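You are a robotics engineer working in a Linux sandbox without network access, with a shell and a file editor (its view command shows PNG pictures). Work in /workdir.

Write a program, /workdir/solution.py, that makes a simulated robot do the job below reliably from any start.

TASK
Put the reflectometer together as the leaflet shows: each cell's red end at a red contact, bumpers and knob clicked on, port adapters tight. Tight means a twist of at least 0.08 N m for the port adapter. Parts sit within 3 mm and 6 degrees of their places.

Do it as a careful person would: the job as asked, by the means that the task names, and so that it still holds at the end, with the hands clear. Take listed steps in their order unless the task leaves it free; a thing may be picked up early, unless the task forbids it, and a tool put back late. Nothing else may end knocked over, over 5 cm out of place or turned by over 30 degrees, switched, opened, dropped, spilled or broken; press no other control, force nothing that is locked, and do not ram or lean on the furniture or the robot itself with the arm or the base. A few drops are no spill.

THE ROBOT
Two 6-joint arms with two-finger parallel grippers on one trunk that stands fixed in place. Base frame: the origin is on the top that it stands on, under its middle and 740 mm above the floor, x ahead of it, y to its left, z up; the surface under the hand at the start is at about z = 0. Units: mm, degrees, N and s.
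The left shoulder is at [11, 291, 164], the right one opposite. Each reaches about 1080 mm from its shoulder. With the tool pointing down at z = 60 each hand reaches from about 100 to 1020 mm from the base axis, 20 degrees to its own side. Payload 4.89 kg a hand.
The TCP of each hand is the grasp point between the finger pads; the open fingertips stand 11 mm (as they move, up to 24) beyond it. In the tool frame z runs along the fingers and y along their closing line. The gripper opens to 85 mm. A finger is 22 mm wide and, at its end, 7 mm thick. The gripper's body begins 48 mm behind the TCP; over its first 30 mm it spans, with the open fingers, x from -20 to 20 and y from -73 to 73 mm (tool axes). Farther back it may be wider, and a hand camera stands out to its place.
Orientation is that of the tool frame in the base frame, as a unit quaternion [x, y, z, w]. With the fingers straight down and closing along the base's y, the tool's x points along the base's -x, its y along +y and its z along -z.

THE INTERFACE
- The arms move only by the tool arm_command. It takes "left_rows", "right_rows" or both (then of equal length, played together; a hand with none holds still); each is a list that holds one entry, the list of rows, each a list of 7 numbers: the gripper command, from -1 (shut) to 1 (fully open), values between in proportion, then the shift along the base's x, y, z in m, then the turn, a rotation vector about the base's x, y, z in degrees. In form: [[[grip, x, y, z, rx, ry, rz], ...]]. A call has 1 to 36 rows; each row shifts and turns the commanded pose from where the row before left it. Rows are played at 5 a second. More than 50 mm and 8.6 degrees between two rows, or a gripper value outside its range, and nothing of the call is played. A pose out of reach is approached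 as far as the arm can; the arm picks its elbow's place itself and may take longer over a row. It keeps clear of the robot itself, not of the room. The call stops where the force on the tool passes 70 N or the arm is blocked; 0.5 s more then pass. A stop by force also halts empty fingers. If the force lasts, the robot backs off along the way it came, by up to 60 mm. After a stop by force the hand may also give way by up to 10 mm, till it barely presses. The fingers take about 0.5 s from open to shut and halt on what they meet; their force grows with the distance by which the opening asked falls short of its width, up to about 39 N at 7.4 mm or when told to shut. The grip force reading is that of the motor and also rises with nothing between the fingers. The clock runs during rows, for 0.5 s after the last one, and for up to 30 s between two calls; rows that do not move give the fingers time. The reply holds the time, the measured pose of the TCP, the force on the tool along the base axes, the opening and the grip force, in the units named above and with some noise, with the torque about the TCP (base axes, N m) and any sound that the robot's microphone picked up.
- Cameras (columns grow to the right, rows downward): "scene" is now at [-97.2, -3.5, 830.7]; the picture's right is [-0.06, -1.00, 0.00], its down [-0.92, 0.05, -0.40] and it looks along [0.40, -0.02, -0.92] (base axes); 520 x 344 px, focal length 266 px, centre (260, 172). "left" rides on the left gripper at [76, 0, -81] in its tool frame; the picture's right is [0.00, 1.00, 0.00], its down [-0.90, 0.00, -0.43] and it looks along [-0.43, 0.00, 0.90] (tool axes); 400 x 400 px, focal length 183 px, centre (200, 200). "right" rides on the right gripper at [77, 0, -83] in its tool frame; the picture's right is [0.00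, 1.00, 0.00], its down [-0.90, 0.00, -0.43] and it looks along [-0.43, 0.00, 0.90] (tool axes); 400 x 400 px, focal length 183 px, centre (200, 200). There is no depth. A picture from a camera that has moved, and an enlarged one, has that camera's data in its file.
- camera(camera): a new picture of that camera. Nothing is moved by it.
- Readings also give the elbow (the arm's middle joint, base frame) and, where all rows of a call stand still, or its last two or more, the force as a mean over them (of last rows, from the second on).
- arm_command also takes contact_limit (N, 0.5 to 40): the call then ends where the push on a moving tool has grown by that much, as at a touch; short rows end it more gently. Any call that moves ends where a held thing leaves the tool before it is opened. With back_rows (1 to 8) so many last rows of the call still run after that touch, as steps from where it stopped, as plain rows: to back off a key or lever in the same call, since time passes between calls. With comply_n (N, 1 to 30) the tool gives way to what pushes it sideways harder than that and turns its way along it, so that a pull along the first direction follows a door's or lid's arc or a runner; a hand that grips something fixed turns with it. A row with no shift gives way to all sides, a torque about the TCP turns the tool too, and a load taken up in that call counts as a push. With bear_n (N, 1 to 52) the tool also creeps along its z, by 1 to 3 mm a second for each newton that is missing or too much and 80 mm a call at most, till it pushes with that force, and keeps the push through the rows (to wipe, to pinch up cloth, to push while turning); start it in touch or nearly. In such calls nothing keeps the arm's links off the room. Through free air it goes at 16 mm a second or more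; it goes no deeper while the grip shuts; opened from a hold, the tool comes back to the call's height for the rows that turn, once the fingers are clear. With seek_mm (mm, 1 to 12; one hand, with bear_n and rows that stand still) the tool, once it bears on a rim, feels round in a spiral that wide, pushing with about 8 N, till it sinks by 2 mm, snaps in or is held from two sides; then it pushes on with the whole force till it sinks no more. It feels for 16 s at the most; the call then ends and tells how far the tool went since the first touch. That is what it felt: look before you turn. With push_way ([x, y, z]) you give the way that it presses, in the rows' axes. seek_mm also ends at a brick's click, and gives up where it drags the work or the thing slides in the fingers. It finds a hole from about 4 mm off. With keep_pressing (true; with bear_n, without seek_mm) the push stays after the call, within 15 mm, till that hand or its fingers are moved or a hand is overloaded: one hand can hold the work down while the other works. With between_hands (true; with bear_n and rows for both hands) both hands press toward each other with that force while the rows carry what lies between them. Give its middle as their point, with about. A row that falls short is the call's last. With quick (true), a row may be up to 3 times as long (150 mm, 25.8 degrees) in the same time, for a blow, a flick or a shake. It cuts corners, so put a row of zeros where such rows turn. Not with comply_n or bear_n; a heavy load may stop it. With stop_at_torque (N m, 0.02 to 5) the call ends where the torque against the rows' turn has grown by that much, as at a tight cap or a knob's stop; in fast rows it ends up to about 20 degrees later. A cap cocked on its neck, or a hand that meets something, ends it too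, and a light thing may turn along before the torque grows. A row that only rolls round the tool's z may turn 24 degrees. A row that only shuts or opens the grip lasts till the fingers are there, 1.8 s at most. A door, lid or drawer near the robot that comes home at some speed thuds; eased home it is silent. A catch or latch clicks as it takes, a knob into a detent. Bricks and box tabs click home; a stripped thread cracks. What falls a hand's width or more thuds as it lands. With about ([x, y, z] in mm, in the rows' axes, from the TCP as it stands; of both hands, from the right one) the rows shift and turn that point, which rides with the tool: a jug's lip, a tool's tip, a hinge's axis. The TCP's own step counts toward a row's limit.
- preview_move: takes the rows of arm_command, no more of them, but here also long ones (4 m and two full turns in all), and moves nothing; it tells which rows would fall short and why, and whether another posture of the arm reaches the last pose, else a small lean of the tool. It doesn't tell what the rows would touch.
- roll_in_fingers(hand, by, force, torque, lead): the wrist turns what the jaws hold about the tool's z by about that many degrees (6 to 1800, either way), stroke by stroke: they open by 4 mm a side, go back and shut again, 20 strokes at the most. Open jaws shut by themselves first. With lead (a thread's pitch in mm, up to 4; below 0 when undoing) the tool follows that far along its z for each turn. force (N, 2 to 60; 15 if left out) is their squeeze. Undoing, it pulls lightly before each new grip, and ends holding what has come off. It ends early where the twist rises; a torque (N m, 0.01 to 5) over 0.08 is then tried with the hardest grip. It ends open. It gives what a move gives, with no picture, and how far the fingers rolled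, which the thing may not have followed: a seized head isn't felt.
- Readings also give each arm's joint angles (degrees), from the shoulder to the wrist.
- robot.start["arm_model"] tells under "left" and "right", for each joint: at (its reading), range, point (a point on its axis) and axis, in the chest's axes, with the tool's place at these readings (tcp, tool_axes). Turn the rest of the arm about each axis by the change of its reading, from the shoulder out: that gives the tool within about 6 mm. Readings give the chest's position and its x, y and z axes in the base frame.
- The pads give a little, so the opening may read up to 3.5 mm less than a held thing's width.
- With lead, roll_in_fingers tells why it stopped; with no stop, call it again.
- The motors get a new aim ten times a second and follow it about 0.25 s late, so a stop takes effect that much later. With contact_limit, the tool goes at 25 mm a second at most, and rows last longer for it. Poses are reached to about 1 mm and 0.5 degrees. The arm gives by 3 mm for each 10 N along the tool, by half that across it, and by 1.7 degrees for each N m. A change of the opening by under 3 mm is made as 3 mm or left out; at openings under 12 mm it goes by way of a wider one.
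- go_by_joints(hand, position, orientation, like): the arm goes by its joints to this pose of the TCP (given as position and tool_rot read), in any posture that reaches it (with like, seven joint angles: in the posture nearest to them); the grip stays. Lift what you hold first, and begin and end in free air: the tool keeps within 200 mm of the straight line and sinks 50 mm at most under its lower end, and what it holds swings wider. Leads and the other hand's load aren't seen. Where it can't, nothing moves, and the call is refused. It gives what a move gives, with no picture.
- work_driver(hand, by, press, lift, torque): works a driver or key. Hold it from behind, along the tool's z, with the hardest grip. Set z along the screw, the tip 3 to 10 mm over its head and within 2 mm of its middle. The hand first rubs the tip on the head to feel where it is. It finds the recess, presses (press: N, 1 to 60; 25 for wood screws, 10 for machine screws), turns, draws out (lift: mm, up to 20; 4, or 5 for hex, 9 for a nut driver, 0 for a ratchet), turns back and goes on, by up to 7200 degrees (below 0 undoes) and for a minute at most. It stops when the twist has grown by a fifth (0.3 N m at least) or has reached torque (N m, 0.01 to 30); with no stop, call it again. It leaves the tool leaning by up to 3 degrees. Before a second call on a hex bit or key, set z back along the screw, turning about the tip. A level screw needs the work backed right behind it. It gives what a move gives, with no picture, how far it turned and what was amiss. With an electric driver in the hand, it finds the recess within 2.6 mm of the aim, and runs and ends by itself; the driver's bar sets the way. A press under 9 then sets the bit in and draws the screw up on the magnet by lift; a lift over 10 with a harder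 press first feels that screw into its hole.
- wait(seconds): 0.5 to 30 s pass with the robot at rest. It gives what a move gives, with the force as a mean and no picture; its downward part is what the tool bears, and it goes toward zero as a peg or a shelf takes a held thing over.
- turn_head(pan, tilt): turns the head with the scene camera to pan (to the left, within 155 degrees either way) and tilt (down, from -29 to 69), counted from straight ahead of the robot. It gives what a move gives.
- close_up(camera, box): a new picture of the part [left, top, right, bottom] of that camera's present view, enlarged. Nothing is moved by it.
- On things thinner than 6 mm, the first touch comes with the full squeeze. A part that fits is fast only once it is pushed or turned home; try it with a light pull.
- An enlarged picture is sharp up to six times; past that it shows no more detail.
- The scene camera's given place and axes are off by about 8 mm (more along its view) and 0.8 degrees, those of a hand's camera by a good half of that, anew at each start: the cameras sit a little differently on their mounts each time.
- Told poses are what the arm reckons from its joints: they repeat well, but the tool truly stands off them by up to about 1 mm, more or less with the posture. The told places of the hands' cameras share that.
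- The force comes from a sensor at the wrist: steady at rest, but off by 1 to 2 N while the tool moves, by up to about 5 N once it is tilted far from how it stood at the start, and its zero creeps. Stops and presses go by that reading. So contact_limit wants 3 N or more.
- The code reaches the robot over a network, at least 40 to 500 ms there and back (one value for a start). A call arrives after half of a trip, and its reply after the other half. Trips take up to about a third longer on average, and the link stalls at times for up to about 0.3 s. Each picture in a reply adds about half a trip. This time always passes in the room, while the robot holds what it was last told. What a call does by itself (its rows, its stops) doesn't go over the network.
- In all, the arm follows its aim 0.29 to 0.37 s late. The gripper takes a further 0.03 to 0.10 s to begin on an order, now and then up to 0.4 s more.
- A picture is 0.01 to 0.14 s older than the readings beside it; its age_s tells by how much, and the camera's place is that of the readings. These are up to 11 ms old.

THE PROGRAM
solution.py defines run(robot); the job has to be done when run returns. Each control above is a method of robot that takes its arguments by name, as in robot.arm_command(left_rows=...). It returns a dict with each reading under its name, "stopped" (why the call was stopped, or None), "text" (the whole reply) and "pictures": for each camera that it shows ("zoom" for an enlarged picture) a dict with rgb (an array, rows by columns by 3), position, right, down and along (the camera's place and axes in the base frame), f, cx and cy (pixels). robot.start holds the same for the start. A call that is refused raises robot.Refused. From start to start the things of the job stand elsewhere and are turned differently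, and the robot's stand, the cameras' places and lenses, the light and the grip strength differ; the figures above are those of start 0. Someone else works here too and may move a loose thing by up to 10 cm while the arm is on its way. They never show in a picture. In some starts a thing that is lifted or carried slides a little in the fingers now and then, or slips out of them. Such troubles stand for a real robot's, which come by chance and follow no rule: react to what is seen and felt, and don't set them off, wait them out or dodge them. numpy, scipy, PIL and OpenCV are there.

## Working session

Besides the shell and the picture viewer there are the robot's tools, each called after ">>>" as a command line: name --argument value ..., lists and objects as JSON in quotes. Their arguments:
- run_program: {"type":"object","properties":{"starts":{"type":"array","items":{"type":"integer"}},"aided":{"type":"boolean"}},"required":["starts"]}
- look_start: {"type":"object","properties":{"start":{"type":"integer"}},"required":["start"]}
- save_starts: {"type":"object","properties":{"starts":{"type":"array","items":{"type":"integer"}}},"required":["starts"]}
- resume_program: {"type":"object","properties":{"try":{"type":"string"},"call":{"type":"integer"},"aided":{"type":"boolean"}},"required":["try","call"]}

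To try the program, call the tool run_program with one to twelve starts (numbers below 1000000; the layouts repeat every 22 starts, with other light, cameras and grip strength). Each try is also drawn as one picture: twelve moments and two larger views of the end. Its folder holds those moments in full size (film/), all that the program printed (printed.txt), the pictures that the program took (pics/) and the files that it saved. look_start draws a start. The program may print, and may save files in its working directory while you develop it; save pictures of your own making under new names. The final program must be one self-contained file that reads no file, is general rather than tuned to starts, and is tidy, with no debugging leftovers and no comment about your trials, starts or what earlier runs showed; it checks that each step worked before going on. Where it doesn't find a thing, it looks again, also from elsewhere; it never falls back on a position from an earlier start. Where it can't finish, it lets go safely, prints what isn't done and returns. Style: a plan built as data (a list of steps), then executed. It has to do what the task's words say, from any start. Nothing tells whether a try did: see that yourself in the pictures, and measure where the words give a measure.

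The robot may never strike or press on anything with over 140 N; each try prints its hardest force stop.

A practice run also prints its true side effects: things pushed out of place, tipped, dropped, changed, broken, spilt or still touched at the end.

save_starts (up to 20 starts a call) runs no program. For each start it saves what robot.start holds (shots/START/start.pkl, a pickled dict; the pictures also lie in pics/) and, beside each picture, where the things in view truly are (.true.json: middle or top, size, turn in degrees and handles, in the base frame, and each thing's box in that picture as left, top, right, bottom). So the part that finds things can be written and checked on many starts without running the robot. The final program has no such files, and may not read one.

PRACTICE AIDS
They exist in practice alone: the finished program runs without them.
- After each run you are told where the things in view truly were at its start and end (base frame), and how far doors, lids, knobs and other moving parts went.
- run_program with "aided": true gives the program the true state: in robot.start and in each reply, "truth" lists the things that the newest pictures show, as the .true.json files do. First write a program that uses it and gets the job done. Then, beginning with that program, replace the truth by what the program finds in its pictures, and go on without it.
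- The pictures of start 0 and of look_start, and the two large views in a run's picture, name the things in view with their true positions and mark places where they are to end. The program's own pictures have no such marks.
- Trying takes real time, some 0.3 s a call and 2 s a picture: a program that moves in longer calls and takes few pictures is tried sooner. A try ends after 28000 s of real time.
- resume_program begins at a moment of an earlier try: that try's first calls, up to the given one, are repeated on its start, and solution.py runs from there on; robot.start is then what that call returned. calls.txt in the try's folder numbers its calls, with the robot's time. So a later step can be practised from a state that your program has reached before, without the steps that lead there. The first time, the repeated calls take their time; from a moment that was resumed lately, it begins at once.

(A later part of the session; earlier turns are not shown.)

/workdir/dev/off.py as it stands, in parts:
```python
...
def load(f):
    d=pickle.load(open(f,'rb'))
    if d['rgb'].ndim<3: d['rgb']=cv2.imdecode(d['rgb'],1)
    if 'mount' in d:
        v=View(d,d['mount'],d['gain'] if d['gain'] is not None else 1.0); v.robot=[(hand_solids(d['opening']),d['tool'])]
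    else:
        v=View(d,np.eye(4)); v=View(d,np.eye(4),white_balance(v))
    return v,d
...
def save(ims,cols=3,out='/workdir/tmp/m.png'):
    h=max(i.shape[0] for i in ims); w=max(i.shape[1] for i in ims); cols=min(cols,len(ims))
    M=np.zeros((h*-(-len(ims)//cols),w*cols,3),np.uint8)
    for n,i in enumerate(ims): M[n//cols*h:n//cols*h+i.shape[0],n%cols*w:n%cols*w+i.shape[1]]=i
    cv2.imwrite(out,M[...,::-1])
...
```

```bash
cd /workdir && X='^trim|lim5|^mark' W=200 ./st 025_start39 17 90
```

```text
=== step 17 port adapter call 494 cpu 138.44
pick port adapter <444.88 -230.22 0.00 y150.26 t0.00> right grip(0,0,y0,w19.5) lie 0 True 1.86 [8.05 407.57 26.88 7.20 0.00 0.00] room 119.42
#496 t1166 r14  [489.4 -217.7 95.1] F [-0.8 0.5 -1.3] o 28.70 0.10  
sighted port adapter <446.62 -227.57 0.00 y150.26 t0.00> 0.81 off [1.74 2.65 0.00] @0497
pick port adapter <446.62 -227.57 0.00 y150.26 t0.00> right grip(0,0,y0,w19.5) lie 0 True 1.36 [8.39 410.45 26.88 6.87 0.00 0.00] room 119.39
#499 t1170 r6  [446.7 -227.3 94.8] F [-0.6 -0.1 -1.2] o 28.70 0.10  
again port adapter <446.83 -228.10 -0.28 y150.26 t0.00> 0.72 off [0.20 -0.53 -0.28] @0500
#502 t1177 r10 lim4 [446.5 -228.3 26.7] F [-0.7 0.0 -0.7] o 28.70 0.00  
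#503 t1179 r1  [446.5 -228.3 26.7] F [-0.4 -0.2 -0.3] o 18.50 33.00  
#505 t1182 r20  [447.4 -224.2 95.5] F [-0.4 -0.2 -1.1] o 0.00 26.40 row 7  the held thing left the tool 
SETBACK the port adapter slipped out of the fingers
#507 t1185 r8  [417.0 -224.3 210.2] F [-0.4 0.8 -1.2] o 85.00 0.00  
spots [450.99 -206.26 0.00] [573.32 -186.97 12.00] [524.50 -189.00 12.00] [544.00 -129.00 12.00] [404.98 -112.53 12.00] [563.50 -170.00 12.00] [390.50 -292.00 12.00]
#510 t1190 r8  [497.0 -206.1 108.8] F [-0.7 -0.3 -0.7] o 85.00 0.10  
#512 t1192 r6  [451.0 -206.2 108.9] F [0.1 0.0 -0.7] o 85.00 0.10  
fallen? 0 <443.77 -204.56 10.20 y0.46 t26.11> 0.30 0.99 0.30
fallen? 0 <454.14 -204.88 -2.76 y-0.29 t1.43> 0.29 1.00 0.29
fallen? 1 <445.65 -204.37 14.64 y11.44 t5.05> 0.38 1.00 0.38
fallen? 1 <445.09 -204.62 15.72 y13.21 t3.93> 0.38 1.00 0.38
fallen? 1 <454.14 -204.84 -2.41 y6.24 t2.68> 0.39 1.00 0.39
#515 t1207 r36  [523.6 -186.9 95.3] F [0.1 1.3 -0.2] o 85.00 0.20  
#516 t1208 r2  [523.6 -186.9 95.2] F [0.1 1.3 -0.4] o 85.00 0.00  
fallen? 0 <593.86 -169.65 2.64 y-2.71 t36.38> 0.25 0.00 0.00
fallen? 0 <588.62 -172.01 19.63 y-2.04 t28.50> 0.23 0.00 0.00
fallen? 0 <573.36 -174.04 40.74 y-0.82 t7.71> 0.23 0.00 0.00
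fallen? 1 <568.38 -184.49 -0.55 y-8.30 t2.49> 0.53 0.00 0.00
fallen? 1 <570.55 -169.46 -0.96 y171.68 t5.70> 0.50 0.00 0.00
fallen? 1 <570.07 -171.35 -2.01 y171.39 t4.56> 0.49 0.00 0.00
#520 t1217 r5  [496.4 -189.1 95.8] F [-0.3 1.4 -0.5] o 85.00 0.00  
#522 t1219 r4  [475.3 -189.3 95.3] F [0.1 1.8 -1.0] o 85.00 0.00  
fallen? 0 <535.45 -202.32 46.42 y0.33 t3.17> 0.25 0.58 0.13
fallen? 0 <533.26 -202.08 49.64 y-0.41 t3.09> 0.26 0.80 0.14
fallen? 0 <533.18 -202.16 49.10 y0.26 t3.83> 0.29 0.75 0.16
fallen? 1 <516.58 -175.26 10.10 y163.89 t5.15> 0.31 0.67 0.04
fallen? 1 <516.78 -175.59 10.17 y163.24 t6.07> 0.30 0.57 0.03
fallen? 1 <516.69 -175.56 13.18 y162.87 t6.41> 0.25 0.64 0.03
#525 t1227 r6  [500.9 -129.2 95.1] F [-0.6 1.2 -0.4] o 85.00 0.10  
#527 t1229 r3  [494.8 -128.7 95.8] F [-0.1 0.9 -0.4] o 85.00 0.10  
fallen? 0 <534.54 -148.11 -0.80 y-0.01 t1.44> 0.35 0.00 0.00
fallen? 0 <534.00 -148.01 -1.64 y0.04 t2.68> 0.38 0.00 0.00
fallen? 0 <533.81 -147.62 -1.50 y-0.10 t2.99> 0.33 0.00 0.00
fallen? 1 <537.99 -125.97 39.34 y141.44 t0.23> 0.24 0.37 0.00
fallen? 1 <536.83 -127.97 48.57 y146.36 t3.56> 0.33 0.74 0.24
fallen? 1 <536.80 -128.80 51.23 y146.72 t5.75> 0.32 0.93 0.27
#529 t1243 r36  [201.8 -835.3 291.3] F [-0.5 0.0 -1.4] o 85.00 0.00  
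#530 t1249 r26  [-297.9 -693.6 301.4] F [-0.5 0.2 -0.7] o 85.00 0.10  
leaflet <508.00 -48.00 0.00 y-3.00 t0.00> 0.71
shell 0.81 0.81 0.81 0.37
survey <505.21 -53.66 0.00 y-1.85 t0.00> <338.77 -21.96 0.31 y-91.78 t0.00>
missing []
pick port adapter <459.51 186.15 0.00 y180.00 t0.00> left grip(0,0,y0,w19.5) lie 0 True 38.88 [-13.52 443.01 26.88 -1.48 0.00 0.00] room 118.93
#540 t1274 l36  [491.8 262.7 107.7] F [0.1 0.3 0.0] o 28.30 0.20  
#541 t1277 l11  [524.4 168.6 95.6] F [-0.6 0.3 -0.1] o 28.30 0.10  
sighted port adapter <454.25 190.36 0.00 y180.00 t0.00> 0.10 off [-5.27 4.22 0.00] @0542
SETBACK the port adapter does not lie as it seemed to
#544 t1281 l9  [429.4 186.6 209.6] F [0.2 0.2 -0.1] o 84.70 0.10  
spots [391.50 272.50 12.00]
#547 t1286 l12  [412.2 254.7 95.8] F [-0.2 2.4 1.3] o 84.70 0.10  
#549 t1289 l4  [429.0 240.9 95.9] F [-0.9 3.0 0.6] o 84.70 0.10  
fallen? 0 <394.82 294.18 -1.56 y0.07 t2.30> 0.25 0.95 0.25
fallen? 0 <394.84 293.74 -1.13 y0.08 t1.87> 0.23 0.95 0.23
fallen? 0 <395.37 291.72 3.95 y-0.08 t3.30> 0.21 1.00 0.21
fallen? 1 <400.70 284.15 -0.42 y112.00 t35.40> 0.28 1.16 0.28
fallen? 1 <399.70 282.51 17.55 y115.12 t31.39> 0.30 1.07 0.30
fallen? 1 <399.23 288.47 0.85 y78.42 t2.68> 0.35 0.92 0.35
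#551 t1302 l36  [-298.3 693.5 300.7] F [0.6 0.4 -0.3] o 84.70 0.00  
#552 t1303 l1  [-298.2 693.6 300.7] F [0.7 0.7 0.0] o 84.70 0.10  
leaflet <508.00 -48.00 0.00 y-3.00 t0.00> 0.71
shell 0.81 0.81 0.81 0.38
survey <505.22 -53.71 0.00 y-1.82 t0.00> <338.75 -21.95 0.33 y-91.79 t0.00>
missing []
pick port adapter <448.61 -207.16 0.00 y176.42 t0.00> right grip(0,0,y0,w19.5) lie 0 True 4.78 [11.11 422.24 26.88 0.32 0.00 0.00] room 117.66
#562 t1326 r36  [498.9 -281.2 109.0] F [-0.5 0.0 -1.3] o 28.30 0.00  
#563 t1329 r9  [494.5 -197.9 96.4] F [-0.4 -0.4 -1.2] o 28.30 0.10  
sighted port adapter <451.44 -200.21 0.00 y176.42 t0.00> 0.27 off [2.83 6.95 0.00] @0564
SETBACK the port adapter does not lie as it seemed to
#566 t1333 r9  [419.0 -206.8 211.0] F [-0.4 -0.3 -1.0] o 84.70 0.00  
spots [524.00 -189.50 12.00] [570.51 -191.36 12.00] [401.00 -125.00 12.00] [412.50 -109.00 12.00] [562.50 -173.50 12.00]
#569 t1342 r26  [491.6 -201.8 97.3] F [-0.3 1.6 -0.7] o 84.70 0.00  
#571 t1344 r4  [477.6 -206.9 96.8] F [-0.2 1.2 -0.5] o 84.70 0.10  
fallen? 0 <535.50 -202.68 45.58 y-0.07 t2.04> 0.28 0.53 0.15
fallen? 0 <535.50 -202.68 45.58 y-0.07 t2.04> 0.28 0.53 0.15
fallen? 0 <512.17 -187.79 49.83 y0.02 t1.07> 0.30 1.00 0.12
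fallen? 1 <516.63 -174.47 13.58 y160.35 t5.43> 0.34 0.75 0.03
fallen? 1 <507.39 -168.72 33.58 y1.13 t21.39> 0.49 0.83 0.31
fallen? 1 <508.42 -167.46 26.18 y0.23 t19.14> 0.48 0.41 0.19
#574 t1359 r36  [460.4 -206.6 96.6] F [0.2 1.4 -0.3] o 84.70 0.00  
#575 t1364 r19  [521.4 -189.9 96.5] F [-0.4 1.5 -0.2] o 84.70 0.00  
fallen? 0 <570.08 -206.00 56.85 y-0.04 t2.74> 0.23 0.00 0.00
fallen? 0 <569.91 -206.56 41.51 y-0.08 t6.02> 0.17 0.00 0.00
```

```bash
cd /workdir && X='^trim|lim5|^mark|^#|fallen' W=200 ./st 025_start39 17 200 | grep -v '^leaflet\|^shell\|^survey\|^spots' | head -90; cat src/40_survey.py | sed -n '120,234p'
```

```text
=== step 17 port adapter call 494 cpu 138.44
pick port adapter <444.88 -230.22 0.00 y150.26 t0.00> right grip(0,0,y0,w19.5) lie 0 True 1.86 [8.05 407.57 26.88 7.20 0.00 0.00] room 119.42
sighted port adapter <446.62 -227.57 0.00 y150.26 t0.00> 0.81 off [1.74 2.65 0.00] @0497
pick port adapter <446.62 -227.57 0.00 y150.26 t0.00> right grip(0,0,y0,w19.5) lie 0 True 1.36 [8.39 410.45 26.88 6.87 0.00 0.00] room 119.39
again port adapter <446.83 -228.10 -0.28 y150.26 t0.00> 0.72 off [0.20 -0.53 -0.28] @0500
SETBACK the port adapter slipped out of the fingers
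missing []
pick port adapter <459.51 186.15 0.00 y180.00 t0.00> left grip(0,0,y0,w19.5) lie 0 True 38.88 [-13.52 443.01 26.88 -1.48 0.00 0.00] room 118.93
sighted port adapter <454.25 190.36 0.00 y180.00 t0.00> 0.10 off [-5.27 4.22 0.00] @0542
SETBACK the port adapter does not lie as it seemed to
missing []
pick port adapter <448.61 -207.16 0.00 y176.42 t0.00> right grip(0,0,y0,w19.5) lie 0 True 4.78 [11.11 422.24 26.88 0.32 0.00 0.00] room 117.66
sighted port adapter <451.44 -200.21 0.00 y176.42 t0.00> 0.27 off [2.83 6.95 0.00] @0564
SETBACK the port adapter does not lie as it seemed to
missing []
pick port adapter <448.52 -207.26 0.00 y176.42 t0.00> right grip(0,0,y0,w19.5) lie 0 True 4.78 [11.10 422.10 26.88 0.33 0.00 0.00] room 117.66
sighted port adapter <450.50 -199.18 0.00 y176.42 t0.00> 0.18 off [1.99 8.09 0.00] @0601
SETBACK the port adapter does not lie as it seemed to
missing [('port adapter' 1)]
examined port adapter 1 <515.06 -122.45 55.08 y177.74 t5.66> @0641 @0642
pick port adapter <515.06 -122.45 55.08 y177.74 t5.66> right grip(0,0,y0,w19.5) lie 1 False 0.40 [33.10 355.46 77.76 160.74 0.71 -0.50] room 53.44
sighted port adapter <507.87 -125.12 55.06 y-178.10 t5.66> 0.34 off [-7.19 -2.68 -0.02] @0645
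SETBACK the port adapter does not lie as it seemed to
missing []
pick port adapter <459.53 186.14 0.00 y180.00 t0.00> left grip(0,0,y0,w19.5) lie 0 True 38.88 [-13.52 443.03 26.88 -1.48 0.00 0.00] room 118.93
sighted port adapter <453.72 190.01 0.00 y180.00 t0.00> 0.09 off [-5.81 3.86 0.00] @0682
SETBACK the port adapter does not lie as it seemed to
missing [('port adapter' 1)]
examined port adapter 1 <515.15 -122.77 54.92 y177.77 t5.99> @0706 @0707
pick port adapter <515.15 -122.77 54.92 y177.77 t5.99> right grip(0,0,y0,w19.5) lie 1 False 0.39 [33.17 355.10 77.50 161.06 0.71 -0.51] room 52.96
sighted port adapter <507.93 -125.10 54.90 y-178.46 t5.99> 0.34 off [-7.21 -2.33 -0.02] @0710
SETBACK the port adapter does not lie as it seemed to
missing [('port adapter' 1)]
examined port adapter 1 <515.23 -122.94 54.52 y177.38 t5.24> @0750 @0751
pick port adapter <515.23 -122.94 54.52 y177.38 t5.24> right grip(0,0,y0,w19.5) lie 1 False 0.41 [33.16 357.37 77.35 160.34 0.70 -0.51] room 54.52
sighted port adapter <508.24 -125.15 54.52 y-178.95 t5.24> 0.31 off [-6.99 -2.21 0.00] @0754
SETBACK the port adapter does not lie as it seemed to
missing [('port adapter' 1)]
examined port adapter 1 <515.08 -122.74 55.63 y177.83 t6.03> @0794 @0795
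pick port adapter <515.08 -122.74 55.63 y177.83 t6.03> right grip(0,0,y0,w19.5) lie 1 False 0.39 [33.10 354.42 78.19 161.02 0.71 -0.50] room 52.76
sighted port adapter <507.07 -125.11 55.65 y178.97 t6.03> 0.30 off [-8.00 -2.38 0.02] @0798
SETBACK the port adapter does not lie as it seemed to
missing [('port adapter' 1)]
examined port adapter 1 <515.05 -122.64 54.71 y177.74 t5.43> @0838 @0839
pick port adapter <515.05 -122.64 54.71 y177.74 t5.43> right grip(0,0,y0,w19.5) lie 1 False 0.39 [33.09 356.07 77.47 160.78 0.71 -0.50] room 54.05
sighted port adapter <508.17 -124.82 54.72 y179.70 t5.43> 0.33 off [-6.88 -2.18 0.01] @0842
SETBACK the port adapter does not lie as it seemed to
missing [('port adapter' 1)]
examined port adapter 1 <515.34 -122.90 54.46 y177.58 t5.25> @0882 @0883
pick port adapter <515.34 -122.90 54.46 y177.58 t5.25> right grip(0,0,y0,w19.5) lie 1 False 0.42 [33.07 356.85 77.28 160.59 0.71 -0.50] room 54.45
sighted port adapter <508.34 -125.02 54.46 y-177.73 t5.25> 0.33 off [-7.00 -2.12 -0.00] @0886
SETBACK the port adapter does not lie as it seemed to
missing [('port adapter' 1)]
examined port adapter 1 <514.67 -122.69 54.15 y177.25 t4.26> @0926 @0927
pick port adapter <514.67 -122.69 54.15 y177.25 t4.26> right grip(0,0,y0,w19.5) lie 1 False 0.41 [33.12 359.45 77.31 159.84 0.70 -0.50] room 56.67
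sighted port adapter <508.07 -124.65 54.18 y179.96 t4.26> 0.30 off [-6.60 -1.96 0.03] @0930
SETBACK the port adapter does not lie as it seemed to
missing [('port adapter' 1)]
examined port adapter 1 <515.08 -122.63 53.63 y177.54 t4.77> @0970 @0971
pick port adapter <515.08 -122.63 53.63 y177.54 t4.77> right grip(0,0,y0,w19.5) lie 1 False 0.46 [33.04 357.83 76.62 160.33 0.70 -0.50] room 55.29
sighted port adapter <508.50 -124.89 53.67 y179.59 t4.77> 0.33 off [-6.58 -2.26 0.03] @0974
SETBACK the port adapter does not lie as it seemed to
missing []
pick port adapter <389.19 -292.60 0.00 y149.04 t0.00> right grip(0,0,y0,w19.5) lie 0 True 4.53 [-1.15 326.46 26.88 0.19 0.00 0.00] room 115.34
sighted port adapter <392.09 -290.42 0.00 y149.04 t0.00> 0.81 off [2.90 2.18 0.00] @1010
pick port adapter <392.09 -290.42 0.00 y149.04 t0.00> right grip(0,0,y0,w19.5) lie 0 True 1.36 [-0.76 330.23 26.88 -0.20 0.00 0.00] room 115.25
again port adapter <392.05 -290.27 2.32 y149.04 t0.00> 0.30 off [-0.04 0.15 2.32] @1013
SETBACK the port adapter has moved
END leaflet 505 -2
        return guesses


def confirm(view, kind, pose, others, loose_height=False):
    """Fits a resting thing to a view from a pose close by; gives its pose and how well it is borne out."""
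    tilt = 6 if kind is BOARD else 3 * (kind is CELL and loose_height)
    freedom = kind.freedom((20, 20, 10 * loose_height), (tilt, tilt, 20))
    if kind.large:
        pose = fit([view.shrunk(2)], kind.solids, pose, others, freedom, 6).pose
    result = fit([view], kind.solids, pose, others, freedom)
    seen = min(1.0, 2.5 * result.edges / max(len(Outline(view.unbounded(), kind.solids, result.pose, ()).points), 1))
    return result.pose, seen * result.support * min(1.0, likeness(view, kind.solids, result.pose, others) / 0.7)


def find_leaflet(view):
    """The leaflet on its easel, known by the pattern of dark pictures on its paper."""
    face = np.array(list(itertools.product(range(6, 330, 12), range(-198, 200, 12), [3])))
    ink = np.all(abs(face[:, None, :2] - LEAFLET_PICTURES) < (24, 42), axis=2).any(1) | (face[:, 0] > 303)
    small, found = view.shrunk(8), []
    for x, yaw in itertools.product(range(300, 700, 8), range(-12, 13, 3)):
        places = np.array([(x, y, 0) for y in range(-400, 400, 8)])
        pixels = small.project(carry(at(yaw=yaw) @ LEAFLET_SLOPE, face) + places[:, None])
        seen = sample(small.traits[..., 0], pixels)
        match = unit(seen - seen.mean(1, keepdims=True)) @ unit(ink.mean() - ink)
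        found.append((at(*places[match.argmax()], yaw), match.max()))
    pose, match = likeliest(found)[0]
    note("leaflet", pose, match)  #DEV
    edges = fit([view.badly_lit(pose[:3, 3], 0.4)], LEAFLET.solids, pose, (), (6, 6, 0, 0, 0, 2), 14)
    return edges.pose if match > 0.45 else None


def find_shell(chart, kind, last_seen=None):
    """The back shell with what has been fitted to it, from two posts diagonally apart or near where it last was."""
    posts = []
    for middle, _, long, _ in chart.patches("orange"):
        if 12 < long < 60 and all(norm(middle - other) > 8 for other in posts):
            posts.append(middle)
    view, slant, found = chart.view, math.degrees(math.atan2(*POSTS[0][::-1])), []
    for a, b in itertools.combinations((view.on_plane(view.project(post), 22) for post in posts), 2):
        if abs(norm(b - a) / norm(POSTS[0]) - 2) < 0.15:
            for turn in (slant, -slant, 180 + slant, 180 - slant):
                pose = at(*(a + b)[:2] / 2, 0, math.degrees(math.atan2(*(b - a)[1::-1])) + turn)
                found.append(sweep(view.shrunk(2), kind.solids, pose, (), 12, 3))
    for x, y in itertools.product(steps_within(80, 80), repeat=2) if last_seen else ():
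        found.append(sweep(view.shrunk(2), kind.solids, shifted(last_seen.pose, (x, y, 0)), (), 58, 6))
    found = [confirm(view, kind, sweep(view, kind.solids, pose, (), 6, 2, 25)[0], (), True)
             for pose, _ in likeliest(found)[:4]]
    note("shell", *[each[1] for each in found])  #DEV
    return likeliest([(None, 0.5), *found])[0][0]


def find_loose(chart, kind, things):
    """The things of a kind that a chart shows besides the known things, the likeliest first."""
    view, others, trials = chart.view, [thing.body for thing in things], []
    for pose, reach, swing in chart.guesses(kind):
        ray = unit(pose[:3, 3] + UP * chart.z - view.eye)
        owner = cast(others + view.robot, view.eye, ray[None])[2][0]
        under = things[owner].kind if 0 <= owner < len(things) else None
        if owner < 0 or under in (TRAY, STAND) and kind.tint in HUES or kind.radius > 60 and under in LOOSE:
            floor = 14 if kind is BOARD else 5 * (under in (TRAY, STAND))
            trials.append(sweep(view, kind.solids, shifted(pose, ray * floor / ray[2]), others, reach, swing))
    trials = [confirm(view, kind, pose, others, kind.large)
              for pose, share in likeliest(trials)[:2 * kind.count + 4] if share > 0.15]
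    found = []
    for pose, merit in likeliest(trials):
        note("  candidate", kind.name, pose[:3, 3], yaw_of(pose), merit)  #DEV
        if merit > 0.5 and all(norm((thing.pose - pose)[:2, 3]) > 0.8 * kind.size[1] for thing in found):
            found.append(Thing(kind, pose))
    return found


def find_slid(view, solids, pads, others, twist):
    """Fits a part that may have slid and pivoted between the pads; a small pivot is the likelier."""
    slides = np.array(list(itertools.product(steps_within(8, 0.6), [0], steps_within(8, 0.6)))) @ pads[:3, :3].T
    coarse, pitches = view.shrunk(2), sorted(steps_within(20, 2), key=abs)
    starts = [scan(coarse, solids, [pads @ frame(spin([0, pitch, 0]))], slides, others) for pitch in pitches]
    fits = [fit([view], solids, start, others, (2, 1, 2, 0.5, 3, twist))
            for start, _ in starts[:1] + likeliest(starts[1:])[:3]]
    return max(fits, key=lambda each: each.support - norm(spin_of(inv(pads) @ each.pose)) / 120)


def right_way_up(view, thing):
    """A thing's kind, or the kind that it is when turned over, by the print on a box's top or the bore in a foot."""
    part, (long, _, high) = thing.kind.part, thing.kind.size
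    if thing.kind.twin is None:
        return thing.kind
    grid = np.stack(np.meshgrid(steps_within(0.27 * long, 0.4), steps_within(5.6, 0.4), high), -1)[:, :, 0]
    level = sample(view.traits, view.project(carry(thing.pose, grid)))[..., 0]
    darkness = np.percentile(cv2.morphologyEx(level, cv2.MORPH_BLACKHAT, np.ones((25, 25))), 93)
    note("mark", thing.kind.name, darkness)  #DEV
    return part if (darkness > 0.08) == bool(part.period) else part.twin


def find_fallen(views, part, point, others):
    """A part that may lie anyhow and on anything at a point, from a view from above and one from aside."""
    top, trials = views[0], [(None, 0.5)]
    coarse, fine = ([view.badly_lit(point, scale) for view in views] for scale in (1, 2))
    for kind in part.lies:
        freedom = kind.freedom((8, 8, 8), (10, 10, 10))
        tilts = {tuple(kind.turns * (x, y, 0) * (10 if part.large else 25)) for x in (0, 1, -1) for y in (0, 1, -1)}
        seeds = likeliest(sweep(view, kind.solids, at(*point[:2], z, yaw), (), 18 + part.radius / 3, kind.period and 45)
                          for view in (top, fine[0]) for z in (0, 25) for yaw in range(0, kind.period or 1, 90))
        leaning = likeliest(sweep(fine[0], kind.solids, seed @ kind.tilted(tilt), (), 8, kind.period and 8)
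                            for seed, _ in seeds[:4] for tilt in sorted(tilts))
        starts = [frame(pose, top.on_plane(top.project(pose[:3, 3]), z))
                  for pose, _ in leaning[:4] + seeds[:2] for z in range(0, 60, 10)]
        for rough in likeliest(fit(coarse, kind.solids, start, (), freedom, 5) for start in starts)[:3]:
            pose, support, _, _ = fit(fine, kind.solids, rough.pose, (), freedom)
            if carry(pose, kind.cloud)[:, 2].min() > -5:
                clear = len(Outline(fine[0], kind.solids, shifted(pose, UP * 2), others).points)
                clear /= max(len(Outline(fine[0].unbounded(), kind.solids, pose, ()).points), 1)
                merit = support * min(1.0, likeness(top, kind.solids, pose, others) / 0.7) * min(1.0, clear / 0.6)
                note("  fallen?", part.lies.index(kind), pose, support, clear, merit)  #DEV
                trials.append((Thing(kind, pose, True), merit))
    return likeliest(trials)[0][0]
```

```bash
cd /workdir && ls runs/025_start39; ls runs/025_start39/rec | sed -n '1,5p'; cat fx; cat dev/off.py
```

```text
calls.txt
film
film.png
fit
log.txt
pics
printed.txt
rec
solution.py
state_02.pkl
state_03.pkl
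state_04.pkl
state_05.pkl
state_06.pkl
state_07.pkl
state_08.pkl
state_09.pkl
state_10.pkl
state_11.pkl
state_12.pkl
state_13.pkl
state_14.pkl
state_15.pkl
state_16.pkl
state_17.pkl
0012.pkl
0015.pkl
0017.pkl
0019.pkl
0024.pkl
#!/bin/bash
# fx cols scale run:start:pic ...
c=$1; s=$2; shift 2; fs=""; rm -f /workdir/tmp/m.png
for a in "$@"; do IFS=: read r n p <<< "$a"; fs="$fs /workdir/runs/${r}_start$n/fit/$p.jpg"; done
python3 /workdir/mont.py /workdir/tmp/m.png $c $s $fs
"""offline helpers"""
import sys, pickle, glob, os
sys.path.insert(0,'/workdir')
import numpy as np, cv2
src=''.join(open(f).read()+'\n\n' for f in sorted(glob.glob('/workdir/src/*.py')))
exec(compile(src,'allsrc','exec'))
open('/workdir/tmp/allsrc.py','w').write(src)
RESUME=None; STOP=0
exec(open('/workdir/dev/harness.py').read())
def note(*a): print(*[_fmt(x) for x in a])
_show=show
def show(*a): pass
def load(f):
    d=pickle.load(open(f,'rb'))
    if d['rgb'].ndim<3: d['rgb']=cv2.imdecode(d['rgb'],1)
    if 'mount' in d:
        v=View(d,d['mount'],d['gain'] if d['gain'] is not None else 1.0); v.robot=[(hand_solids(d['opening']),d['tool'])]
    else:
        v=View(d,np.eye(4)); v=View(d,np.eye(4),white_balance(v))
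    return v,d
def overlay(view, solids, pose, others=(), k=2):
    im = (255 * (np.clip(view.rgb, 0, 255) / 255) ** .8).astype(np.uint8)
    im = cv2.resize(im,None,fx=k,fy=k,interpolation=cv2.INTER_CUBIC)
    o = likeliest_outline(view, solids, pose, others, 0.8)
    if len(o.points):
        px = view.project(carry(pose, o.points)); t, f = o.match(pose, .6)
        ok = f & (norm(t - px, axis=1) < 1.6 * np.maximum(.7, .25 * o.scale))
        for p, a in zip((px+.5)*k-.5, ok):
            cv2.circle(im, tuple(np.round(p * 8).astype(int)), 8, (0, 255, 0) if a else (255, 0, 255), -1, cv2.LINE_AA, 3)
    return im
def save(ims,cols=3,out='/workdir/tmp/m.png'):
    h=max(i.shape[0] for i in ims); w=max(i.shape[1] for i in ims); cols=min(cols,len(ims))
    M=np.zeros((h*-(-len(ims)//cols),w*cols,3),np.uint8)
    for n,i in enumerate(ims): M[n//cols*h:n//cols*h+i.shape[0],n%cols*w:n%cols*w+i.shape[1]]=i
    cv2.imwrite(out,M[...,::-1])
def fitpar(make,par,views,pose,freedom,mf,its=4,fixed=(),pervw=True,search=1.5):
    par=dict(par);keys=[k for k in par if k not in fixed]
    for it in range(its):
        r=fit(views,make(par),pose,(),freedom,mount_freedom=mf);pose=r.pose
        rows=[];ms=[];ws=[]
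        alt=[make({**par,k:par[k]+1e-4}) for k in keys];sol=make(par)
        for v in views:
            o=Outline(v,sol,pose,())
            if not len(o.points): continue
            t,f=o.match(pose,search if it<its/2 else .7);m,J=edge_equations(o,pose,t)
            eye=carry(inv(pose),v.eye);D=[]
            for a in alt:
                P=np.vstack([s.edges(eye)[0] for s in a]);d=(P[o.index]-o.points)/1e-4
                d[norm(d,axis=1)>5]=0
                D.append(np.sum(d*J[:,:3],1))
            rows.append(np.c_[J,np.array(D).T]);ms.append(m);ws.append(f*o.strength*np.minimum(o.scale,4)**2)
        J=np.vstack(rows)*np.r_[freedom,mf,[1.5]*len(keys)];m=np.concatenate(ms);w0=np.concatenate(ws);x=np.zeros(J.shape[1])
        for lim in (1,.7,.5,.3,.3):
            w=w0/(1+((m-J@x)/lim)**2)**2
            H=J.T@(J*w[:,None])+np.eye(J.shape[1]);x=np.linalg.solve(H,J.T@(w*m))
        x=x*np.r_[freedom,mf,[1.5]*len(keys)];sd=np.sqrt(np.diag(np.linalg.inv(H)))[12:]*1.5
        for k,d in zip(keys,x[12:]): par[k]+=d
        pose=nudged(pose,x[:6]);mount=r.mount@frame(spin(x[9:12]),x[6:9])
        if any(mf):
            for v in views: v.set_mount(mount)
    print('support',round(r.support,2),r.edges,'pose',pose[:3,3],round(yaw_of(pose),2),round(tilt_of(pose),2),'mount',mount[:3,3],spin_of(mount))
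    print(', '.join(f'{k}={par[k]:.2f}'+('?' if s>.25 else '') for k,s in zip(keys,sd)))
    return par,pose,mount
np.set_printoptions(precision=2,suppress=True,linewidth=200)
import re
KINDS={k.name:k for k in LOOSE+[BACK]}
def state_bodies(s, skip=None):
    out=[([so.moved(p) for n,p in s['fitted'] for so in KINDS[n].solids], s['work'])]
    return out+[(KINDS[n].solids,p) for n,p,c in s['loose'] if skip is None or norm((p-skip)[:2,3])>12]
def gather(name, runs):
    """(view, pose, others, tag) for each logged look at a kind"""
    out=[]
    for r in runs:
        r=glob.glob('/workdir/runs/%s*'%r)[0]; L=open(r+'/log.txt').read().splitlines()
        for i,l in enumerate(L):
            if re.match('(sighted|in hand|inspect) .*'+name,l):
                n=re.search(r'fit/(\d+)',L[i+1]).group(1); v,d=load(r+'/rec/%s.pkl'%n); s=d['state']
                kn=re.match(r'(?:sighted|in hand|inspect) ([a-z ]*[a-z])',l).group(1)
                if l.startswith('in hand'): p=d['tool']@d['hold']
                else:
                    x,y,z,yaw=map(float,re.search(r'<(\S+) (\S+) (\S+) y(\S+)',l).groups()); p=at(x,y,0,yaw)
                    if l.startswith('inspect'):
                        st=PLAN[len(s['fitted'])-1]; w=s['work']; p=at(*w[:2,3],0,yaw_of(w))@dict(s['fitted'])[st.base.name]@st.seat@at(0,0,0,yaw)
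                out.append((v,p,state_bodies(s,p if l.startswith('sighted') else None),kn,l.split()[0]))
    return out
def fitdims(make,par,data,its=6,free=(3,3,.3,.1,.1,3),fixed=()):
    par=dict(par);keys=[k for k in par if k not in fixed];poses=[d[1] for d in data]
    for it in range(its):
        rows=[];ms=[];ws=[];sup=[]
        for j,(v,_,others,kn,tag) in enumerate(data):
            sol=make(par,kn); r=fit([v],sol,shifted(poses[j],UP*(data[j][1]-poses[j])[2,3]),others,free); poses[j]=pose=r.pose; sup.append(r.support)
            o=Outline(v,sol,pose,others)
            if not len(o.points): continue
            t,f=o.match(pose,1.3 if it<its/2 else .6);m,J=edge_equations(o,pose,t)
            eye=carry(inv(pose),v.eye);D=[]
            for k in keys:
                P=np.vstack([s.edges(eye)[0] for s in make({**par,k:par[k]+1e-4},kn)]);d=(P[o.index]-o.points)/1e-4
                d[norm(d,axis=1)>5]=0; D.append(np.sum(d*J[:,:3],1))
            A=np.zeros((len(m),6*len(data)));A[:,6*j:6*j+6]=J[:,:6]*free*[1,1,.3,1,1,1]
            rows.append(np.c_[np.array(D).T*1.5,A]);ms.append(m);ws.append(f*o.strength*np.minimum(o.scale,4)**2)
        J=np.vstack(rows);m=np.concatenate(ms);w0=np.concatenate(ws);x=np.zeros(J.shape[1])
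        for lim in (1,.7,.5,.3,.3):
            w=w0/(1+((m-J@x)/lim)**2)**2;H=J.T@(J*w[:,None])+np.eye(J.shape[1]);x=np.linalg.solve(H,J.T@(w*m))
        sd=np.sqrt(np.diag(np.linalg.inv(H)))*1.5
        for k,d in zip(keys,x*1.5): par[k]+=d
    print('support',np.array(sup),'dz',np.array([(p-d[1])[2,3] for p,d in zip(poses,data)]))
    print(', '.join(f'{k}={par[k]:.2f}'+('?' if s>.25 else '') for k,s in zip(keys,sd)))
    return par,[overlay(d[0],make(par,d[3]),p,d[2],1) for d,p in zip(data,poses)]
os.path.exists('/workdir/tmp/m.png') and os.remove('/workdir/tmp/m.png')
```

```bash
cd /workdir && cat > tmp/t20.py <<'E'
exec(open('dev/off.py').read())
R='runs/025_start39/rec/'
ims=[]
for n in ['0508','0511','0513','0542','0564','0641','0645','1010','1013']:
    v,d=load(R+n+'.pkl')
    im=(255 * (np.clip(v.rgb, 0, 255) / 255) ** .8).astype(np.uint8)
    im=cv2.resize(im,(480,480)); cv2.putText(im,n,(5,20),0,.7,(255,0,0),2); ims.append(im)
save(ims,3)
E
python3 tmp/t20.py; sed -n '1,120p' src/40_survey.py
```

```text
# --------------------------------------------------------------------------- finding things

WORK_AREA = np.array([[-70, -680], [730, 680]])
BEFORE_LEAFLET = np.array([[-560, -545], [150, 545]])
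HUES = {"red": (-18, 9, 0.5), "orange": (9, 31, 0.5), "yellow": (31, 68, 0.28), "green": (90, 165, 0.25),
        "teal": (172, 208, 0.38), "blue": (212, 250, 0.5)}


@dataclass(eq=False)
class Thing:
    kind: Kind
    pose: np.ndarray
    seen_close: bool = False
    tries: int = 0

    @property
    def body(self):
        return self.kind.solids, self.pose

    @property
    def cloud(self):
        return carry(self.pose, self.kind.cloud)

    @property
    def askew(self):
        return self.kind.righted or tilt_of(self.pose) > 4

    def count_in(self, things):
        """How many of the things are this part at this place."""
        return sum(other.kind.part is self.kind.part and norm((other.pose - self.pose)[:2, 3]) < 15 for other in things)

    def level(self, eye):
        """Takes a thing that was seen to lie nearly level, or nearly on the bench, to do just that."""
        middle = UP * self.kind.size[2] / 2
        if tilt_of(self.pose) < (1.5 if self.kind.large else 4):
            self.pose = at(*carry(self.pose, middle) - middle, yaw_of(self.pose))
            if self.pose[2, 3] < 2.5:
                sight = eye - self.pose[:3, 3]
                self.pose = shifted(self.pose, -sight * self.pose[2, 3] / sight[2])


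def white_balance(view):
    """The gains that give the bench its nominal colour in a view that shows much of it."""
    grid = np.stack(np.meshgrid(*np.linspace([0, 0], view.size - 1, 70).T), -1).reshape(-1, 2)
    ground = view.on_plane(grid, 0)
    colours = sample(view.rgb, grid[None, (abs(ground[:, 0] - 280) < 220) & (abs(ground[:, 1]) < 450)])[0] + 1
    colours = colours[np.ptp(colours, axis=1) < 0.35 * colours.max(1)]
    low, high = np.percentile(colours[:, 1], [55, 80])
    return np.array(PAINT["table"]) / np.median(colours[(colours[:, 1] >= low) & (colours[:, 1] <= high)], axis=0)


class Chart:
    """A view redrawn as from straight above, a pixel to the mm, and the coloured patches in it."""

    def __init__(self, view, area, z=12.0):
        self.view, self.corner, self.z, self.known = view, np.array(area[0], int), z, {}
        x, y = np.meshgrid(*(np.arange(int(a), int(b)) for a, b in zip(*area)))
        self.points = np.stack([x, y, np.full(x.shape, z)], -1)
        pixels = view.project(self.points)
        self.valid = view.inside(pixels)
        self.rgb = cv2.GaussianBlur(sample(view.rgb, pixels), (0, 0), 0.7)
        self.hue, self.saturation, self.value = cv2.split(cv2.cvtColor(self.rgb, cv2.COLOR_RGB2HSV))

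    def masks(self, tint):
        if tint in HUES:
            low, high, least = HUES[tint]
            return [((self.hue - low) % 360 < high - low) & (self.saturation > least) & (self.value > 45)]
        grey = self.saturation < 0.3
        if tint == "warm":
            return [grey & (cv2.blur(self.rgb[..., 0] - self.rgb[..., 2], (5, 5)) > -0.025 * self.value)]
        if tint == "bright":
            return [grey & (self.value > level) for level in (165, 195)]
        ground = cv2.medianBlur(np.clip(self.value / 1.5, 0, 255).astype(np.uint8), 61) * 1.5 + 1
        ratio = self.value / ground
        return [grey & (ratio > 1.3), (ratio > 1.15) | (ratio < 0.7), grey & ((ratio > 1.08) | (ratio < 0.8))]

    def patches_in(self, mask, trim):
        """The middle, yaw, length and width of each patch of a mask, without what is thinner than trim."""
        mask = cv2.morphologyEx((mask & self.valid).astype(np.uint8), cv2.MORPH_CLOSE, np.ones((3, 3)))
        mask = cv2.morphologyEx(mask, cv2.MORPH_OPEN, np.ones((trim, trim)))
        for contour in cv2.findContours(mask, cv2.RETR_LIST, cv2.CHAIN_APPROX_SIMPLE)[0]:
            middle, sides, yaw = cv2.minAreaRect(contour)
            if min(sides) >= 5 and cv2.contourArea(contour, True) <= 0:
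                yield np.r_[self.corner + middle, self.z], yaw + 90 * (sides[1] > sides[0]), max(sides), min(sides)

    def patches(self, tint):
        if tint not in self.known:
            self.known[tint] = [each for mask in self.masks(tint) for trim in (1, 5)
                                for each in self.patches_in(mask, trim)]
        return self.known[tint]

    def strangers(self, part, things):
        """The middles of the patches of a part's tint that no known thing accounts for, the likeliest first."""
        view, points = self.view, self.points[::2, ::2]
        rays = unit(points - view.eye).reshape(-1, 3)
        _, colour, owner, _ = cast([thing.body for thing in things] + view.robot, view.eye, rays)
        change = features(self.rgb[::2, ::2]).reshape(-1, 3) - features(colour)
        for index in np.unique(owner):
            change[owner == index, 0] -= np.clip(np.median(change[owner == index, 0]), -0.6, 0.15)
        change[change[:, 0] < 0, 0] *= 0.4
        change[owner >= len(things)] = 0
        strange = cv2.resize(norm(change, axis=1).reshape(points.shape[:2]), self.valid.shape[::-1])
        tinted = np.any([mask for tint in part.tint.split() for mask in self.masks(tint)], axis=0)
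        found, strength = [], np.minimum(cv2.blur(strange, (9, 9)), 0.4)
        for middle, _, long, wide in self.patches_in(tinted & (strange > 0.13), 6):
            mismatch = abs(math.log(long * wide / part.size[0] / part.size[1]))
            if mismatch < 2 and long < 2.4 * part.radius + 25:
                found.append((middle, sample(strength, [[middle[:2] - self.corner]])[0, 0] - mismatch / 8))
        return [middle for middle, _ in likeliest(found)]

    def guesses(self, kind):
        """Rough poses of what might be things of a kind, each with how far off (mm, degrees) it may be."""
        guesses = []
        for middle, yaw, long, wide in itertools.chain(*map(self.patches, kind.tint.split())):
            if (0.6 * kind.size[0] < long < 1.15 * kind.size[0] + 22 and 0.4 * kind.size[1] < wide < kind.size[1] + 26
                    and all(norm(middle[:2] - pose[:2, 3]) > 5 for pose, _, _ in guesses)):
                swing = kind.period and (90 if long < 1.35 * wide else min(600 / kind.radius, 25))
                guesses += [(at(*middle[:2], 0, yaw + turn), 10 + kind.radius / 8, swing)
                            for turn in (0, 180)[:1 + (kind.period == 360)]]
        return guesses
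```

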